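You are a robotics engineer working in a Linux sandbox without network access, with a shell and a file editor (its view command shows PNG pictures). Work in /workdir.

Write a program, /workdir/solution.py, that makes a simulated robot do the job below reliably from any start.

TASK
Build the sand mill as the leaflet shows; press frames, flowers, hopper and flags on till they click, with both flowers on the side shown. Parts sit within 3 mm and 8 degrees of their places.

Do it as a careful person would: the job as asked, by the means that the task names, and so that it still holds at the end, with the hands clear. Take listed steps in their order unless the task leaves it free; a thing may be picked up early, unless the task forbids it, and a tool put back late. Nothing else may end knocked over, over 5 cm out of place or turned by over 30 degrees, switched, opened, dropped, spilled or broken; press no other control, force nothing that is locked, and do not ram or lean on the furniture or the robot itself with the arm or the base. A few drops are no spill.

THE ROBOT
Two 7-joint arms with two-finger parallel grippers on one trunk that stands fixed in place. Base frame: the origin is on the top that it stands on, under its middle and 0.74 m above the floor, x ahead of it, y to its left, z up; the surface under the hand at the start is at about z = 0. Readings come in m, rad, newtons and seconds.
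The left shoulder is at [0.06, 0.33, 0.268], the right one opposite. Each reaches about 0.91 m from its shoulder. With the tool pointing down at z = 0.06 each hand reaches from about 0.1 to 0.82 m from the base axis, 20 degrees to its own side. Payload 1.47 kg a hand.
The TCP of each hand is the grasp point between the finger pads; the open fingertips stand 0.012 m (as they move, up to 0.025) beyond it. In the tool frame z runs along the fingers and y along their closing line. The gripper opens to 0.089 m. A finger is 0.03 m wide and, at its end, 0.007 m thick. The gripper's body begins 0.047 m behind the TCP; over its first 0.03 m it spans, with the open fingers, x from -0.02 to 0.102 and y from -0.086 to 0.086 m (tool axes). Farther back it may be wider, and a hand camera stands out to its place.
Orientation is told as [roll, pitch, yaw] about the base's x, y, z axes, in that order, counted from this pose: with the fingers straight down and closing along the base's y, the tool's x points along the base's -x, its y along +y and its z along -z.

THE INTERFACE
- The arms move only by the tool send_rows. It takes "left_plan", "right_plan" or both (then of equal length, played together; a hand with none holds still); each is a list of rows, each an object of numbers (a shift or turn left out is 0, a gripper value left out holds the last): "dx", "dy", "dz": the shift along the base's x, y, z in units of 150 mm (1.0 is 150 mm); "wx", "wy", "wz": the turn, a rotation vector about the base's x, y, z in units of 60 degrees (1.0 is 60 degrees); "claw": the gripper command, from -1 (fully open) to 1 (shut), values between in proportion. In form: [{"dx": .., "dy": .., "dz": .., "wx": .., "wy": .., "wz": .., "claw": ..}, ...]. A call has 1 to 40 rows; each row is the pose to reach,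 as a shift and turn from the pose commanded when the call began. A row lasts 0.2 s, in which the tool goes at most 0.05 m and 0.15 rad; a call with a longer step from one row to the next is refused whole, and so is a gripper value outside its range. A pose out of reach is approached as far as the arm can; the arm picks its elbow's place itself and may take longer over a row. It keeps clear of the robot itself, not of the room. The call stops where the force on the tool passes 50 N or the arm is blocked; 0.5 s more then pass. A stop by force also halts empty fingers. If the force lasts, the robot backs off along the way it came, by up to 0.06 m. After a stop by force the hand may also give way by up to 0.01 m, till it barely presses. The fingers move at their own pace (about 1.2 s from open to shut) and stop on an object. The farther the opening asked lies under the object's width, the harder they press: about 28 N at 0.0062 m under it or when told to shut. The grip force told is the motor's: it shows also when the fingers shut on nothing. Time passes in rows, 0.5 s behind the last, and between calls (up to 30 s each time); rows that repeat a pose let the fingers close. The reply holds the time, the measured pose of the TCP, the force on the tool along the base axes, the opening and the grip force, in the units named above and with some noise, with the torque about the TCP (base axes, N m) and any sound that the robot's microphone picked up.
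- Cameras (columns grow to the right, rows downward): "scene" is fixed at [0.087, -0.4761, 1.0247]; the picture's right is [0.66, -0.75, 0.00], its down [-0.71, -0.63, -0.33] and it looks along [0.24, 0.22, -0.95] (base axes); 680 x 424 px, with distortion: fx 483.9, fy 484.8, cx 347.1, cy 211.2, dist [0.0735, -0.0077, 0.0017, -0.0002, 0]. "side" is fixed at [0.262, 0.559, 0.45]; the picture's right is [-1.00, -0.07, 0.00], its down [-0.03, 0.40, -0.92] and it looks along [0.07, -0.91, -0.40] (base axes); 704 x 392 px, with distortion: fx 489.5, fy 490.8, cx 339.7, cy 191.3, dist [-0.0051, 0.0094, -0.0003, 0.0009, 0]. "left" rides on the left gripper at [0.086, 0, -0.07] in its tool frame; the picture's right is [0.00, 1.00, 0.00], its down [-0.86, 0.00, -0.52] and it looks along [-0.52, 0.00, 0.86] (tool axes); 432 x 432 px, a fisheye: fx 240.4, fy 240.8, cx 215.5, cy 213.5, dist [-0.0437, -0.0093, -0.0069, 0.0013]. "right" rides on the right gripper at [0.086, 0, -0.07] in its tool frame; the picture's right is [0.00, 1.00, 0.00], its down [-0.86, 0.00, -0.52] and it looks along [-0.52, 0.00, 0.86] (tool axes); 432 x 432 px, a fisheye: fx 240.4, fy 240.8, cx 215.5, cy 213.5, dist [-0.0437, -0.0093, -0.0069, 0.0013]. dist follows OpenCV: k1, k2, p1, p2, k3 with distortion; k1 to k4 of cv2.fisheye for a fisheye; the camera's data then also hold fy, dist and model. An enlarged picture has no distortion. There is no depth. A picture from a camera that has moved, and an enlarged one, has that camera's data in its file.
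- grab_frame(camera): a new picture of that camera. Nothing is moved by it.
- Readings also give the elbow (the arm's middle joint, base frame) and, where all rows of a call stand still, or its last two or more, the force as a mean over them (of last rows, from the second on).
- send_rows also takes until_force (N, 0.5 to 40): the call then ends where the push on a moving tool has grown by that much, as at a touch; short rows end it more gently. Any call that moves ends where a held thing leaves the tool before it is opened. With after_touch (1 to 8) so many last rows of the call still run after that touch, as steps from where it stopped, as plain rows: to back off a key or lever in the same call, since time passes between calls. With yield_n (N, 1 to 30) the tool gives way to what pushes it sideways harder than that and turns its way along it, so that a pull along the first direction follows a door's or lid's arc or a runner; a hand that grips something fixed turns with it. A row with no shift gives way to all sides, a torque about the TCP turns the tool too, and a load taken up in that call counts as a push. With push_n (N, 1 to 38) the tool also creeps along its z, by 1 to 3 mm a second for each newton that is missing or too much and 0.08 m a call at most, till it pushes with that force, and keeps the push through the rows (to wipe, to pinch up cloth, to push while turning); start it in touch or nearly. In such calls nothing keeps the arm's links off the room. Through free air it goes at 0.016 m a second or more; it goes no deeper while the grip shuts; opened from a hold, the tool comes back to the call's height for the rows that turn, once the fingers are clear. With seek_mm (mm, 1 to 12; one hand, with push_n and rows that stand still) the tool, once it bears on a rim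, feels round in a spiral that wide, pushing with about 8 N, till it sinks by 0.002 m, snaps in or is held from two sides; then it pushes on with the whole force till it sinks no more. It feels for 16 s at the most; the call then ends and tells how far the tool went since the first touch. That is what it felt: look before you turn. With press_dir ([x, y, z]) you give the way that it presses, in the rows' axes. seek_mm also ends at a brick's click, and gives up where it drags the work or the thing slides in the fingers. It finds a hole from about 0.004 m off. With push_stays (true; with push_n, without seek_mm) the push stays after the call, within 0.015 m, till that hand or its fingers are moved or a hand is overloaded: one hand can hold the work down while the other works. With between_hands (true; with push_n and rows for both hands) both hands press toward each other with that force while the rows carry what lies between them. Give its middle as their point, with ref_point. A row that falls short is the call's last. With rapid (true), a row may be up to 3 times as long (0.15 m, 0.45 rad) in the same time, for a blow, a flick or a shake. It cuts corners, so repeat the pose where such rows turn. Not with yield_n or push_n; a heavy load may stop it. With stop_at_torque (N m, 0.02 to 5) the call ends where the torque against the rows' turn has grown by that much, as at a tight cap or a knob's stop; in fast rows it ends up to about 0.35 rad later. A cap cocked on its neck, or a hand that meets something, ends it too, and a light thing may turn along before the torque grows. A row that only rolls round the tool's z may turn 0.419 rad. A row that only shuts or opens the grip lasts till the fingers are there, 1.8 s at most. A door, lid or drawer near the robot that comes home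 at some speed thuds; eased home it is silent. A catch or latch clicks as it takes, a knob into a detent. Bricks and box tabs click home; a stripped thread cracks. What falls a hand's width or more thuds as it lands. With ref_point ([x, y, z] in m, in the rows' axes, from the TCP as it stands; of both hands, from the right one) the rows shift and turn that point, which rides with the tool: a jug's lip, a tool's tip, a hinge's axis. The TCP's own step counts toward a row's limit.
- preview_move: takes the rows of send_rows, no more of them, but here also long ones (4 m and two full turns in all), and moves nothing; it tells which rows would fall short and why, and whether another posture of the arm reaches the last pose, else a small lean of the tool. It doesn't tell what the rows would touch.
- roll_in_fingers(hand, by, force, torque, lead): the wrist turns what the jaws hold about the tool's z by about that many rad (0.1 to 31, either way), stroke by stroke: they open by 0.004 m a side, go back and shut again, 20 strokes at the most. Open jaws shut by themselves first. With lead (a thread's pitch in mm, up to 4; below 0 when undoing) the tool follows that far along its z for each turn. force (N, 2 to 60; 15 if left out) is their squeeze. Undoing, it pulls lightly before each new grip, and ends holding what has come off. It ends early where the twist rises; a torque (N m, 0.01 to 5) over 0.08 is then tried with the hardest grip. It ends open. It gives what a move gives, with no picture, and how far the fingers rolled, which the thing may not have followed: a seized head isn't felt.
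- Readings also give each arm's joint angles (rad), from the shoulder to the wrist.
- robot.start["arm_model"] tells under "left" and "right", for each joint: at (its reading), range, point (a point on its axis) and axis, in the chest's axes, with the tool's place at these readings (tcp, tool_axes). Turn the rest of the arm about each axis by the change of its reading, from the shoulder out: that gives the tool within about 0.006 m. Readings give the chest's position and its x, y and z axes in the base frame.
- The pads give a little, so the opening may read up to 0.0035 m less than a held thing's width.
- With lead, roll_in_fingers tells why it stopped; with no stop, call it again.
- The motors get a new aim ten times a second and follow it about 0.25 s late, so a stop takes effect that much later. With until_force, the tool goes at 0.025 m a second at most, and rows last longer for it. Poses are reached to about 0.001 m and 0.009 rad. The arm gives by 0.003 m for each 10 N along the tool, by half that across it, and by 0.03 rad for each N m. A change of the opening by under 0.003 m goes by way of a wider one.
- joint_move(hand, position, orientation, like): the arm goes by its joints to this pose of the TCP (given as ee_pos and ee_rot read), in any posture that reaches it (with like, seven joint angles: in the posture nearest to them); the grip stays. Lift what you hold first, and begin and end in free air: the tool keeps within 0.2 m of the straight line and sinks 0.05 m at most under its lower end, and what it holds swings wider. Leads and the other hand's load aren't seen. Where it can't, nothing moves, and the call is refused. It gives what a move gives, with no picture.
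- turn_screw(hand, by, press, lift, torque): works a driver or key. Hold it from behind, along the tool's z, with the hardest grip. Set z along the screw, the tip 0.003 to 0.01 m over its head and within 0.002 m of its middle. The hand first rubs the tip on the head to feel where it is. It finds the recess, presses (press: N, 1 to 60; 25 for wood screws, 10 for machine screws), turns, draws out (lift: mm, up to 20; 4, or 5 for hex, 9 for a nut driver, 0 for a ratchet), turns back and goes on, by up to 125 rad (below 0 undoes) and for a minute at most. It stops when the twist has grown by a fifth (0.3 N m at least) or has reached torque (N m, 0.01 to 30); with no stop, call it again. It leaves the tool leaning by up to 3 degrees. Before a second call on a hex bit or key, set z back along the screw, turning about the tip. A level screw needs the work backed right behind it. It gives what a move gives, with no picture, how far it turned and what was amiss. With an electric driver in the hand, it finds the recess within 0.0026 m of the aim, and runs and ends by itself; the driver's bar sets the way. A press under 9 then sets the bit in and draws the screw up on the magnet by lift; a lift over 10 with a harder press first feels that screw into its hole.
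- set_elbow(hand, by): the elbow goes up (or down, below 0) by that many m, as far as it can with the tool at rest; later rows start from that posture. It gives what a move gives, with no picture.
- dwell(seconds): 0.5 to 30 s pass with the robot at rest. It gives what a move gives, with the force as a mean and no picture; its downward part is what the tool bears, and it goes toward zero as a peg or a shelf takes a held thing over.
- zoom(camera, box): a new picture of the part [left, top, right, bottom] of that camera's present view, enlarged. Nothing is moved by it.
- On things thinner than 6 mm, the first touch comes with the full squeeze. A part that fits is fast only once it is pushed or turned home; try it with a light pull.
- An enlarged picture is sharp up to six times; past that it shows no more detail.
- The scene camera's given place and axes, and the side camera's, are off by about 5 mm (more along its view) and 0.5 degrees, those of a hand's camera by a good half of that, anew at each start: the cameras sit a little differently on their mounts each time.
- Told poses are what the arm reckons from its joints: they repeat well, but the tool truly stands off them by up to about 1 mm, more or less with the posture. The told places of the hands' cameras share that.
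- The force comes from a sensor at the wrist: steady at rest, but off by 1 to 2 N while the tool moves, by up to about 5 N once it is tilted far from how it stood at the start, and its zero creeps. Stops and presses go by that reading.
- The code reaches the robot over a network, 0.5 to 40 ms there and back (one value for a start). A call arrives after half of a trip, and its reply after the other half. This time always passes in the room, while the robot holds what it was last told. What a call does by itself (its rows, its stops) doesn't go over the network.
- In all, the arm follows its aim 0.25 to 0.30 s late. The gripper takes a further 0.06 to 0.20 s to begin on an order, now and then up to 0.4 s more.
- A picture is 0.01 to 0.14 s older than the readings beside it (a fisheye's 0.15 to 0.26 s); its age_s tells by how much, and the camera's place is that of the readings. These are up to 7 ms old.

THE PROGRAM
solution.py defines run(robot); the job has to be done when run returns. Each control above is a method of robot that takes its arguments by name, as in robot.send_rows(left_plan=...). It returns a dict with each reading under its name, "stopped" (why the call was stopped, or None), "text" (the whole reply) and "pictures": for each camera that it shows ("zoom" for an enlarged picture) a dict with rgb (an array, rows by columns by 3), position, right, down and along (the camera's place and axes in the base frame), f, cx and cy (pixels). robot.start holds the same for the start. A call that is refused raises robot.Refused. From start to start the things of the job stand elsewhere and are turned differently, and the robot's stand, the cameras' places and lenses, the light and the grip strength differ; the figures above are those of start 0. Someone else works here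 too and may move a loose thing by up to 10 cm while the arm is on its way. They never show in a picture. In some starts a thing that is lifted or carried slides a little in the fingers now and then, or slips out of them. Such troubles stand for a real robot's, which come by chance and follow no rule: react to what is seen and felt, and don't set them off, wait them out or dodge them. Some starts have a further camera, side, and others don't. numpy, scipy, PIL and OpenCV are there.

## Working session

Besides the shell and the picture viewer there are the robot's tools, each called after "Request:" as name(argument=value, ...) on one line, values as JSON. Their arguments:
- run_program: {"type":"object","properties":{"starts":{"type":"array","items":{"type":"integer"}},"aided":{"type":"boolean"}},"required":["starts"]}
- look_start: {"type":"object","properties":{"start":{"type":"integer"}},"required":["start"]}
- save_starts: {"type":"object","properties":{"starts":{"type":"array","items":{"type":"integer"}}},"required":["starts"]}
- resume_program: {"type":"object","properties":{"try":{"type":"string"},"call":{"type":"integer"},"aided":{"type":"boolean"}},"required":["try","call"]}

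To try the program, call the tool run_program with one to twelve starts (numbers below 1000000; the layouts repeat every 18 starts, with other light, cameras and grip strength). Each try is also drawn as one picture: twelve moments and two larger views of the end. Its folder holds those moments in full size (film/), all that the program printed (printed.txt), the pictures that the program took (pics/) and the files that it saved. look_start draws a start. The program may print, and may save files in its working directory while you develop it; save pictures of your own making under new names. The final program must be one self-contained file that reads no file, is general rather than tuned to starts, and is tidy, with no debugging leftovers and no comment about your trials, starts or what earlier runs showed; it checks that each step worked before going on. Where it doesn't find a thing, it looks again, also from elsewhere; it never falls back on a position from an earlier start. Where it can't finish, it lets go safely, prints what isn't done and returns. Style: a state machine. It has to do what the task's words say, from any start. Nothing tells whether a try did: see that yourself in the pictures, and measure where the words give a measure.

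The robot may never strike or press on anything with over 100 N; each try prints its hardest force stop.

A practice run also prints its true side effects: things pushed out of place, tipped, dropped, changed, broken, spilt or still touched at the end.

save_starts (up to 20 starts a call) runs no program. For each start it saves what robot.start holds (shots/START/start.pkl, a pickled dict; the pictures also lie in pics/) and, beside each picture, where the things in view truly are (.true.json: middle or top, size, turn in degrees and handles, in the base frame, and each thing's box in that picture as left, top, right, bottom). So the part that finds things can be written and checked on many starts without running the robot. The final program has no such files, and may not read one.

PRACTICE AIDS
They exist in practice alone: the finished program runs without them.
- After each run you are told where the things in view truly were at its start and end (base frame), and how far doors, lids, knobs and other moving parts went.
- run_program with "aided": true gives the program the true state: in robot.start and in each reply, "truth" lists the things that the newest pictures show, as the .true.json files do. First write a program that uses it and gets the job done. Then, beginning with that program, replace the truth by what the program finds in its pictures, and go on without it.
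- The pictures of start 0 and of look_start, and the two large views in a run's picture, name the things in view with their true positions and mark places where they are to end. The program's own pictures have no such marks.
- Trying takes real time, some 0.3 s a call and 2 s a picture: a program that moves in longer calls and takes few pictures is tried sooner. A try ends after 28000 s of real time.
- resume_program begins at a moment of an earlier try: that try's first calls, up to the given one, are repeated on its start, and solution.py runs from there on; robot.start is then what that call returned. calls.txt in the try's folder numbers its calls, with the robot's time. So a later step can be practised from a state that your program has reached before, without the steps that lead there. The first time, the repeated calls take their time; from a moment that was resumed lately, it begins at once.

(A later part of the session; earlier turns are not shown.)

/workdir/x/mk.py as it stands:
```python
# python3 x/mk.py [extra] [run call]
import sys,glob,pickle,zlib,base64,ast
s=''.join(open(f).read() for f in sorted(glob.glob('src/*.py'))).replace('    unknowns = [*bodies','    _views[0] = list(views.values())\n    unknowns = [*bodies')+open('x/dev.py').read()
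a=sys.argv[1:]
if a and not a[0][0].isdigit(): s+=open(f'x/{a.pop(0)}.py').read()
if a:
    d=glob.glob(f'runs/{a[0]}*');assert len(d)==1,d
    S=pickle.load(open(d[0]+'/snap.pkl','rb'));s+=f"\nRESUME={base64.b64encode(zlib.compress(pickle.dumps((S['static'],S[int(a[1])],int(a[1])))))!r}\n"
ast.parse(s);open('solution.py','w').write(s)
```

```bash
cd /workdir && wc -l src/*.py x/dev.py && cat x/sub.py
```

```text
   101 src/a_geom.py
    96 src/b_mesh.py
   163 src/c_parts.py
   254 src/d_view.py
   195 src/e_arm.py
   186 src/f_hand.py
   233 src/g_find.py
   115 src/h_world.py
   153 src/i_move.py
    87 src/j_grasp.py
   292 src/k_plan.py
   184 src/l_look.py
   263 src/m_job.py
   101 x/dev.py
  2423 total
def sub(f,a,b):
    import glob
    f=glob.glob(f'/workdir/src/{f}_*.py')[0] if len(f)==1 else f
    s=open(f).read();assert s.count(a)==1,(f,s.count(a),a);open(f,'w').write(s.replace(a,b,1))

def between(f,a,b,new):
    import glob
    f=glob.glob(f'/workdir/src/{f}_*.py')[0];s=open(f).read();i=s.index(a);j=s.index(b,i+1) if b else len(s);open(f,'w').write(s[:i]+new+s[j:])
```

```bash
cd /workdir && cat /tmp/e.py
```

```text
exec(open('x/sub.py').read())
def between(f,a,b,new):
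    import glob
    f=glob.glob(f'/workdir/src/{f}_*.py')[0];s=open(f).read();i=s.index(a);j=s.index(b,i+1);open(f,'w').write(s[:i]+new+s[j:])
open('x/sub.py','a').write('''
def between(f,a,b,new):
    import glob
    f=glob.glob(f'/workdir/src/{f}_*.py')[0];s=open(f).read();i=s.index(a);j=s.index(b,i+1) if b else len(s);open(f,'w').write(s[:i]+new+s[j:])
''')
sub('g','''        lit = view.shows(skin, cover) & (view.read(view.mask("dark"), skin) == 0)
        hits.append(view.read(grown(view.mask(kind.colour) | view.mask(in_shade), 2), skin[lit]))
''','''        lit = skin[view.shows(skin, cover) & (view.read(view.mask("dark"), skin) == 0)]
        lit = lit[spread(unit(lit - view.eye), kind.radius / 10 / norm(skin[0] - view.eye))]
        hits.append(view.read(grown(view.mask(kind.colour) | view.mask(in_shade), 2), lit))
''')
sub('k','corners[:, 2].min() < 0 or','corners[:, 2].min() < -1.2 * MM or')
# batched postures
between('e','    def postures(self, goal):',None,'''    def choices(self, goals):
        """For each of many goals nine postures, and their strains: infinite where they do not reach it."""
        way = goals[:, :3, 3] - 0.2 * goals[:, :3, 2] - self.shoulder
        seeds = np.array([(heading(to) * self.mirror - 0.7 * elbow, 0, elbow, 2, roll, 1.2, 0)
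                          for to in way for elbow in (0, -0.7, 0.7) for roll in (0, -1.6, 1.6)])
        goals = np.repeat(goals, 9, 0)
        left_over = rotvec(self.tool_at(seeds)[:, :3, :3].swapaxes(1, 2) @ goals[:, :3, :3])[:, 2]
        seeds[:, 6] = left_over * np.sign(self.axes[6] @ self.tool[:3, 2])
        q, good = self.solve(goals, seeds, elbow_freedom=0.15)
        return q.reshape(-1, 9, 7), np.where(good, self.strain(q), np.inf).reshape(-1, 9)

    def postures(self, goal):
        """The different postures that reach the goal, the easiest first."""
        (q,), (strains,) = self.choices(goal[None])
        q = q[np.argsort(strains)[:np.isfinite(strains).sum()]]
        return [p for i, p in enumerate(q) if not (np.abs(q[:i] - p).max(1, initial=0) < 0.3).any()]


''')
sub('i','''    def passable(self''','''    def strains(self, goals, at_work=False):
        """For each of many poses, the strain of the easiest free posture."""
        postures, strains = self.arm.choices(goals)
        reached = np.isfinite(strains)
        if reached.any():
            strains[reached] += np.where(self.spare(postures[reached], at_work) > 0, 0, np.inf)
        return strains.min(1)

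    def passable(self''')
between('k','    def meeting(self','    def handed_over','''    def meeting(self, giver, given, takings):
        """A grasp for the other hand and the part's pose for a handover, or None."""
        taker = giver.other
        places = lattice((0.22, 0.3, 0.38), np.arange(-0.3, 0.25, 0.08), (0.14, 0.24, 0.36)).reshape(-1, 3)
        room = self.spaces[giver].things.query(places)[0]
        places = sorted(places[room > 0.11], key=lambda place: place[2] + abs(place[1]) + abs(place[0] - 0.3))[:20]
        turns = np.array([pose(axes=R) for R in Rotation.random(600, RANDOM).as_matrix()])
        for taken in itertools.islice((grasp for grasp in takings if grippers_apart(given, grasp)), 3):
            grasps = {giver: given, taker: taken}
            ease = sum((turns @ grasp.tool)[:, :3, 2] @ (0.2, -0.7 * hand.arm.mirror, -0.7) for hand, grasp in grasps.items())
            poses = np.array([moved(axes, place) for place in places for axes in turns[np.argsort(-ease)[:3]]])
            costs = 4 * poses[:, 2, 3] + sum(self.spaces[hand].strains(poses @ grasp.tool) for hand, grasp in grasps.items())
            for T in poses[np.argsort(costs)[:min(8, np.isfinite(costs).sum())]]:
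                giving, taking = T @ given.tool, T @ taken.tool
                paths = {giver: self.spaces[giver].work([giving, backed(giving, 1.5 * BACK)]),
                         taker: self.spaces[taker].work([backed(taking, 1.5 * BACK), taking])}
                if all(path is not None and self.spaces[hand].spare(path).min() > 0 for hand, path in paths.items()) and all(
                        ball_gaps(hand.arm.balls(path), hand.other.balls(paths[hand.other])).min() > 30 * MM
                        for hand, path in paths.items()):
                    return taken, T
        return None

''')
sub('f','''    def glide(self, goal, step=15 * MM, width=None, **options):''','''    def lift_off(self, width):
        """End a push: let the strain go where the tool stands, and back away along the fingers."""
        poses = [self.pose, self.pose @ shift(z=-4 * MM), self.pose @ shift(z=-10 * MM)]
        self.aim = self.pose if self.rig.call("send_rows", **self.rows(poses, width))["stopped"] else poses[-1]

    def glide(self, goal, step=15 * MM, width=None, **options):''')
between('m','MOST_TROUBLES','class State','''MOST_TROUBLES = 24


''')
between('m','    def let_go(','    def back_up','''    def let_go(self, hand, opening, back=BACK):
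        hand.grip(opening)
        hand.load, hand.exit = None, backed(hand.pose, back)
        hand.lift_off(opening)
        self.leave(hand)

''')
between('m','    def press(self','    # The states','''    def press(self, hand, way, most, done, backer=None, rocking=()):
        """Press along the way without drifting, ever harder, till it is done or the force is at its most.

        A backer holds still against the push. With the most force, the hand also tries the rocking shifts.
        """
        sides = {hand: way, backer: -way} if backer else {hand: way}
        self.rig.call("dwell", seconds=0.5)
        starts, zero, force, depth = {h: h.aim for h in sides}, hand.force, 0.0, 0.0
        rocking = list(rocking)
        for _ in range(14 + len(rocking)):
            at_most = force > 0.9 * most
            if done() or depth > 7 * MM or at_most and not rocking:
                break
            load, onward = min(1.35 * force + 1.2, most), way * (depth + 0.4 * MM) + (rocking.pop() if at_most else 0)
            self.rig.step({h: h.bearing(moved(starts[h], onward * (h is hand)), side * load) for h, side in sides.items()})
            force, depth = max(0.0, (zero - hand.force) @ way), gap(starts[hand], hand.pose)[0] @ way

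''')
sub('f','''        self.clicks = 0   # joints heard to snap, less those heard to pop open again
''','''        self.snaps = self.pops = 0   # how often joints were heard to click, and to come open again
''')
sub('f','''        self.clicks += heard.count("snap") + heard.count("click") - heard.count("pop")
''','''        self.snaps += heard.count("snap") + heard.count("click")
        self.pops += heard.count("pop")
''')
sub('f','''    def call(self, control''','''    @property
    def clicks(self):
        return self.snaps - self.pops

    def call(self, control''')
sub('x/dev.py','W.site,W.loose,J.rig.clicks,','W.site,W.loose,J.rig.snaps,')
between('m','    def plan(self','    def pick_up','''    def plan(self):
        if not self.world.open_seats:
            return State.PRESS_HOME
        self.errand = next_errand(self.world, self.hands)
        return State.PICK_UP

''')
sub('m','grasp, part.pose = meeting[:2]','grasp, part.pose = meeting')
sub('m','self.errand = replace(self.errand, hand=taker, grasp=grasp)','self.errand = replace(self.errand, hand=taker, grasp=grasp, handed_over=False)')
between('m','        if seat.clicks:\n','    def inspect(self','''        if seat.clicks:
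            self.press(hand, -way, 17, lambda: self.rig.snaps > snaps, backer)
        if backer:
            self.rig.step({hand: hand.pose, backer: backer.pose})
        self.let_go(hand, grasp.opening)
        if backer:
            self.leave(backer)
        return State.INSPECT

''')
sub('m','''        hand.exit = tool(seat.free + HOVER)
''','''        hand.exit, snaps = tool(seat.free + HOVER), self.rig.snaps
''')
sub('m','''        seat.filled = False
''','')
between('m','    def press_home','def run(robot)','''    def press_home(self):
        """Joints of the tower that came open under later work are pressed shut through the hopper's rim."""
        if not self.open_joints():
            return State.FINISH
        world, opening = self.world, 45 * MM
        seat = next(seat for seat in world.seats if seat.kind is HOPPER)
        above_rim = shift(z=49.5 * MM + tip_reach(opening))
        planner = Planner(world, self.hands, None)
        options = [(planner.strain(hand, [backed(tool), tool]) + RANDOM.random() / 2, hand, tool) for hand in self.hands
                   for tool in world.seated(seat).pose @ above_rim @ ROOF.twins @ TOOL_DOWN]
        _, hand, tool = min(options, key=lambda option: option[0])
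        hand.grip(opening)
        self.enter(hand, [backed(tool), tool])
        hand.glide(backed(tool, 25 * MM))
        tool = moved(tool, gap(world.seated(seat).pose, self.eyes.inspect(hand, seat)[0].pose)[0])
        hand.glide(backed(tool, 4 * MM), 5 * MM)
        hand.glide(tool, 1 * MM)
        rocking = np.array([(0, 0), (0, -1), (0, 1), (-1, 0), (1, 0)]) * MM @ world.site[:3, :2].T
        self.press(hand, -EZ, 40, lambda: not self.open_joints(), rocking=rocking)
        hand.lift_off(opening + 4 * MM)
        self.leave(hand)
        if self.open_joints():
            raise Trouble(f"{self.open_joints()} of the joints are still open")
        return State.FINISH

    def recover(self):
        """Get the hands out, then try again, put the load down or look the table over."""
        for hand in self.hands:
            if hand.load and not self.errand.grasp.closed_at(hand.width):
                hand.load, self.eyes.stale = None, True
                hand.grip(self.errand.grasp.opening)
            if hand.exit is not None:
                hand.exit, way_out = None, hand.exit
                hand.glide(way_out, 10 * MM)
        if not any(hand.load for hand in self.hands):
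            return State.SURVEY if self.eyes.stale else State.PLAN
        self.errand.failures += 1
        if self.errand.failures % 2 == 0 and self.eyes.stale:
            return State.SURVEY
        return self.with_load()

    def finish(self):
        return None


''')
sub('m','''        if seat is None or seat.kind is BASE:
            return State.PUT_DOWN
        return State.HAND_OVER if self.errand.handed_over else State.INSERT
''','''        return self.with_load()
''')
sub('m','''        part, hand, grasp, seat = self.errand.part, self.errand.hand, self.errand.grasp, self.errand.seat
        planner''','''        part, hand, grasp = self.errand.part, self.errand.hand, self.errand.grasp
        planner''')
sub('m','''    def enter(self''','''    def open_joints(self):
        return max(0, sum(seat.filled and seat.clicks for seat in self.world.seats) - self.rig.clicks)

    def with_load(self):
        """The next state while a hand holds the errand's part."""
        if self.errand.failures > 2:
            self.errand.seat = None
        if self.errand.seat is None or self.errand.part.kind is BASE:
            return State.PUT_DOWN
        return State.HAND_OVER if self.errand.handed_over else State.INSERT

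    def enter(self''')
sub('m','''                self.troubles.append(trouble)
                state = State.RECOVER if len(self.troubles) < MOST_TROUBLES else State.FINISH
''','''                self.troubles += 1
                self.eyes.stale |= isinstance(trouble, Lost)
                state = State.RECOVER if self.troubles < MOST_TROUBLES else State.FINISH
''')
sub('m','self.troubles = []','self.troubles = 0')
sub('m','''        world = self.world
        if not world.mill:
''','''        world = self.world
        if any(hand.load for hand in self.hands):
            return self.with_load()
        if not world.mill:
''')
sub('m','if abs(hand.width - grasp.width) > 2 * MM + 0.08 * grasp.width:','if not grasp.closed_at(hand.width):')
sub('j','''    def twins(self, part):''','''    def closed_at(self, width):
        """Whether fingers that have stopped at that width hold the part as meant."""
        return abs(width - self.width) < 2 * MM + 0.08 * self.width

    def twins(self, part):''')
sub('k','''    cost: float = 0.0
''','''    cost: float = 0.0
    failures: int = 0
''')
sub('l','''        self.surveys = 0
''','''        self.surveys = 0
        self.stale = True   # whether something has gone astray since the last survey
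''')
sub('l','''            self.find_fixtures(finder)
''','''            self.find_fixtures(finder)
        self.stale = False
''')
sub('l','''        missing = [kind.name for kind in KIT for _ in range(kind.count - sum(part.kind is kind for part in finder.found))
                   if not finder.find(kind)]
''','''        known = [part.kind for part in finder.found + [hand.load for hand in self.rig.hands if hand.load]]
        missing = [kind.name for kind in KIT for _ in range(kind.count - known.count(kind)) if not finder.find(kind)]
''')
sub('x/dev.py','RESUME=None','RESUME=None;MOST_TROUBLES=4')
```

```bash
cd /workdir && cp -r src /tmp/src_before && (echo "exec(open('x/sub.py').read())"; sed -n '/^# batched postures/,$p' /tmp/e.py) > /tmp/e2.py && python3 /tmp/e2.py && python3 x/mk.py; cat src/a_geom.py src/c_parts.py
```

```text
import copy
import itertools
import math
import re
from dataclasses import dataclass, replace
from enum import Enum, auto

import cv2
import numpy as np
from scipy import ndimage
from scipy.sparse.csgraph import dijkstra
from scipy.spatial import ConvexHull, Delaunay, cKDTree
from scipy.spatial.transform import Rotation

# ---------------------------------------------------------------------------
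# Poses: 4 x 4 matrices, metres and radians
# ---------------------------------------------------------------------------

MM = 0.001
DEG = math.pi / 180
EX, EY, EZ = np.eye(3)
TOOL_DOWN = np.diag([-1.0, 1.0, -1.0, 1.0])
RANDOM = np.random.default_rng(0)


def norm(v):
    return float(np.linalg.norm(v))


def unit(v):
    v = np.asarray(v, float)
    return v / (np.linalg.norm(v, axis=-1, keepdims=True) + 1e-15)


def pose(place=(0, 0, 0), axes=None):
    T = np.eye(4)
    T[:3, 3] = place
    if axes is not None:
        T[:3, :3] = axes
    return T


def shift(x=0.0, y=0.0, z=0.0):
    return pose((x, y, z))


def turn(vector, about=(0, 0, 0)):
    """The turn by a rotation vector about a point."""
    R = cv2.Rodrigues(np.asarray(vector, float))[0]
    return pose(about - R @ about, R)


def inv(T):
    return pose(-T[:3, :3].T @ T[:3, 3], T[:3, :3].T)


def apply(T, points):
    return np.asarray(points) @ T[:3, :3].T + T[:3, 3]


def rotvec(T):
    return Rotation.from_matrix(T[..., :3, :3]).as_rotvec()


def gap(A, B):
    """Shift and rotation vector that lead from pose A to pose B."""
    return B[:3, 3] - A[:3, 3], rotvec(B[:3, :3] @ A[:3, :3].T)


def moved(T, by=(0, 0, 0), vector=(0, 0, 0)):
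    """T shifted, and turned about its own origin, in the outer axes."""
    return pose(T[:3, 3] + by, turn(vector)[:3, :3] @ T[:3, :3])


def line(A, B, step, angle):
    """Even steps from pose A (left out) to pose B."""
    by, vector = gap(A, B)
    n = max(1, math.ceil(max(norm(by) / step, norm(vector) / angle)))
    return [moved(A, by * i / n, vector * i / n) for i in range(1, n + 1)]


def swing(a, b):
    """The shortest rotation vector that takes direction a to direction b."""
    axis = np.cross(a, b)
    if norm(axis) < 1e-9:
        axis = 1e-9 * unit(np.cross(a, EX if abs(a[0]) < 0.9 else EY))
    return unit(axis) * math.atan2(norm(axis), np.dot(a, b))


def lattice(*axes):
    return np.stack(np.meshgrid(*axes, indexing="ij"), -1)


def heading(v):
    return math.atan2(v[1], v[0])


def wrap(angle):
    return (angle + math.pi) % (2 * math.pi) - math.pi


# ---------------------------------------------------------------------------
# The kit's parts, drawn in millimetres. Each part's origin is where it seats.
# ---------------------------------------------------------------------------

def in_metres(mesh):
    return Mesh(mesh.triangles * MM, mesh.edges * np.array([MM, MM, 1, 1])[:, None])


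def base_mesh():
    wall = [(1.1, 0), (0, 10.5), (0.45, 11.55), (1.5, 12), (2.55, 11.55), (3, 10.5), (3.3, 5.5), (3.9, 4.4), (5, 4)]
    tray = loft([(oblong(80 - d, 57.5 - d, 12 - d), z) for d, z in wall])
    slot = prism(oblong(9, 30), 4, 16) + hole(oblong(4.45, 20.45), 16)
    socket = prism(circle(9), 4, 28) + hole(circle(4.3), 28)
    return tray + slot.copies((-30, 30)) + socket.copies((-62, 62), (40,))


def frame_mesh(tenon, notch, top):
    outline = mirrored([(tenon, -10), (tenon, 0), (27.8, 0), (23.8, notch), (27.8, top),
                        (12, top), (3.8, notch + 11.5), (3.8, notch)])
    peg = lathe((2.95, top), (2.95, top + 5.6), (1.8, top + 7.2), n=12)
    return slab(outline, 3.85) + peg.copies((-21, 21))


def wheel_mesh(r):
    discs = prism(circle(r, 32), -19, -17) + prism(circle(r, 32), 17, 19)
    paddles = prism(circle(r - 2, 8), -17, 17).edgeless()
    short_end = lathe((2, -36), (3, -34.5), (3, -25), (6.5, -25), (6.5, -19), n=16)
    long_end = lathe((6.5, 19), (6.5, 25), (3, 25), (3, 45.5), (2, 47), n=16)
    return discs + paddles + short_end + long_end


def plate_mesh(collar, bore, opening, opening_x):
    mesh = prism(oblong(50, 29), 0, 12) + prism(circle(collar), 12, 16)
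    for z, collar_z, facing in ((12, 16, 1), (0, 0, -1)):
        mesh += hole(circle(bore), collar_z, facing) + hole(opening, z, facing).copies((-opening_x, opening_x))
        mesh += hole(circle(3.65, 12), z, facing).copies((-30, 30), (-21, 21))
    return mesh


def flower_mesh():
    petal = np.linspace(-90 * DEG, 90 * DEG, 9)[:-1]
    outline = np.array([[12.75 * math.cos(b) + 7.3 * math.cos(a + b), 12.75 * math.sin(b) + 7.3 * math.sin(a + b)]
                        for b in np.arange(6) * 60 * DEG for a in petal])
    return prism(circle(7.4), 0, 9) + prism(outline, 9, 14) + prism(circle(9), 14, 15) + hole(circle(6), 15)


def hopper_mesh():
    return lathe((6.8, 0), (7.8, 1.5), (7.8, 9), (13.4, 9), (29.1, 31.2), (29.1, 47), (26.6, 47),
                 (26.6, 35.2), (20.5, 35.2), (4.5, 9), n=32)


def sieve_mesh():
    return prism(circle(25, 32), 0, 3.5) + lathe((6.5, 3.5), (6.5, 26), (5.1, 28), n=16)


def flag_mesh():
    pole = lathe((2, -9), (3, -7.5), (3, 0), (5.6, 0), (5.6, 3), (3.4, 3), (3.4, 72), n=16)
    return pole + slab([(2, 48.5), (25, 58.5), (2, 68.5)], 0.7).at(turn(EZ * 90 * DEG))


def handle_mesh(length):
    """A tool's handle. Its foot is hidden whenever it stands."""
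    return lathe((2.8, 0), (3.8, 1.5), (3.8, 18), n=16).edgeless() + lathe((3.8, 18), (3.8, length), n=16)


def spade_mesh():
    return handle_mesh(58.8) + slab(mirrored([(7.8, 58.8), (14.5, 64), (14.5, 87.5), (6, 98)]), 1.9)


def rake_mesh():
    head = prism(oblong(15.9, 1.9), 59.7, 70.2) + prism(oblong(1.8, 1.9), 70.2, 88).copies(np.linspace(-14, 14, 4))
    return handle_mesh(59.7) + head


def spread(points, size):
    """Indices of the points thinned to one for each cube of that size."""
    return np.unique(np.round(points / size).astype(int), axis=0, return_index=True)[1]


class Kind:
    """One kind of part: its colour and shape, how many turns about z leave it alike (0: any)
    and which of its directions may point down when it lies or stands still."""

    def __init__(self, name, colour, mesh, folds, rests, count=1):
        self.name, self.colour, self.folds, self.count = name, colour, folds, count
        self.mesh = in_metres(mesh)
        edges = self.mesh.edges
        pieces = np.maximum(1, np.round(np.linalg.norm(edges[:, 1] - edges[:, 0], axis=1) / (1.8 * MM))).astype(int)
        share = np.concatenate([(np.arange(n) + 0.5) / n for n in pieces])[:, None]
        edges = np.repeat(edges, pieces, 0)
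        self.edge_points = edges[:, 0] * (1 - share) + edges[:, 1] * share
        self.edge_ways = np.concatenate([unit(edges[:, 1:2] - edges[:, :1]), edges[:, 2:]], 1)
        skin = []
        for corners in self.mesh.triangles:
            n = math.ceil(np.linalg.norm(corners - np.roll(corners, 1, 0), axis=1).max() / (2 * MM))
            i, j = np.triu_indices(n + 1)
            skin.append(np.c_[i, j - i, n - j] / n @ corners)
        skin = np.concatenate([self.mesh.triangles.reshape(-1, 3)] + skin)
        self.skin = skin[spread(skin, 3 * MM)]
        self.middle = (skin.min(0) + skin.max(0)) / 2
        self.radius = float(np.linalg.norm(skin - self.middle, axis=1).max())
        hull = ConvexHull(self.mesh.triangles.reshape(-1, 3))
        self.corners = hull.points[hull.vertices]
        self.twins = np.array([turn(EZ * a) for a in np.linspace(0, 2 * math.pi, folds or 24, endpoint=False)])
        self.rests = [turn(swing(unit(down), -EZ)) for down in rests]

    def nearest_twin(self, T, like):
        """Of the poses that look the same as T, the one turned most like another."""
        between = T[:3, :3].T @ like[:3, :3]
        angle = math.atan2(between[1, 0] - between[0, 1], between[0, 0] + between[1, 1])
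        if self.folds:
            angle = round(angle * self.folds / (2 * math.pi)) * 2 * math.pi / self.folds
        return T @ turn(EZ * angle)

    def miss(self, T, goal):
        """By how far and by what angle a pose is off the goal."""
        by, vector = gap(T, self.nearest_twin(goal, T))
        return norm(by), norm(vector)


BASE = Kind("base", "green", base_mesh(), 1, [-EZ])
TALL_FRAME = Kind("blue frame", "blue", frame_mesh(19.8, 36.6, 79.8), 2, [EY, -EZ], count=2)
SHORT_FRAME = Kind("teal frame", "teal", frame_mesh(10.8, 27.8, 61.8), 2, [EY, -EZ], count=2)
BIG_WHEEL = Kind("yellow wheel", "yellow", wheel_mesh(32), 0, [EY, (0, 1, -1.8), (0, 1, 1.1)])
SMALL_WHEEL = Kind("orange wheel", "orange", wheel_mesh(24), 0, [EY, (0, 1, -1.3), (0, 1, 0.8)])
FLOOR = Kind("floor", "white", plate_mesh(16, 13, oblong(4.5, 11.5), 30), 2, [-EZ, EZ, EY])
ROOF = Kind("roof", "purple", plate_mesh(12, 8.6, circle(3.5, 12), 42), 2, [-EZ, EZ, EY])
FLOWER = Kind("flower", "pink", flower_mesh(), 6, [-EZ, EZ, (0, 1, -1.3)], count=2)
HOPPER = Kind("hopper", "red", hopper_mesh(), 0, [-EZ, EZ, (0, 1, -0.72)])
SIEVE = Kind("sieve", "white", sieve_mesh(), 0, [-EZ, (0, 1, 0.82)])
FLAG = Kind("flag", "yellow", flag_mesh(), 1, [(1, 0.12, 0.03), (-1, 0.12, 0.03)], count=2)
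SPADE = Kind("spade", "red", spade_mesh(), 2, [EY, -EZ])
RAKE = Kind("rake", "blue", rake_mesh(), 2, [EY, -EZ])
RACK = Kind("rack", "wood", prism(oblong(36, 98), 0, 16), 2, [-EZ])
STAND = Kind("stand", "wood", prism(oblong(95, 52) - (45, 0), 0, 22) + prism(oblong(24, 24) + (60, 139), 0, 14), 1, [-EZ])
LEAFLET = Kind("leaflet", "white", prism(oblong(1, 210), 9, 307).at(turn(EY * 30 * DEG)), 1, [-EZ])
KIT = [BASE, ROOF, FLOOR, BIG_WHEEL, SMALL_WHEEL, HOPPER, TALL_FRAME, SHORT_FRAME, SIEVE, FLOWER, SPADE, RAKE, FLAG]
# Parts that stand upright only in a holder, and how high their origin is there.
HELD_AT = {TALL_FRAME: 16 * MM, SHORT_FRAME: 16 * MM, SPADE: 4 * MM, RAKE: 4 * MM}


@dataclass(eq=False)
class Part:
    kind: Kind
    pose: np.ndarray

    @property
    def piece(self):
        return self.kind, self.pose

    @property
    def skin(self):
        return apply(self.pose, self.kind.skin)

    @property
    def middle(self):
        return apply(self.pose, self.kind.middle)

    @property
    def in_holder(self):
        return self.kind in HELD_AT and self.pose[2, 2] > 0.85 and abs(self.pose[2, 3] - HELD_AT[self.kind]) < 22 * MM
```

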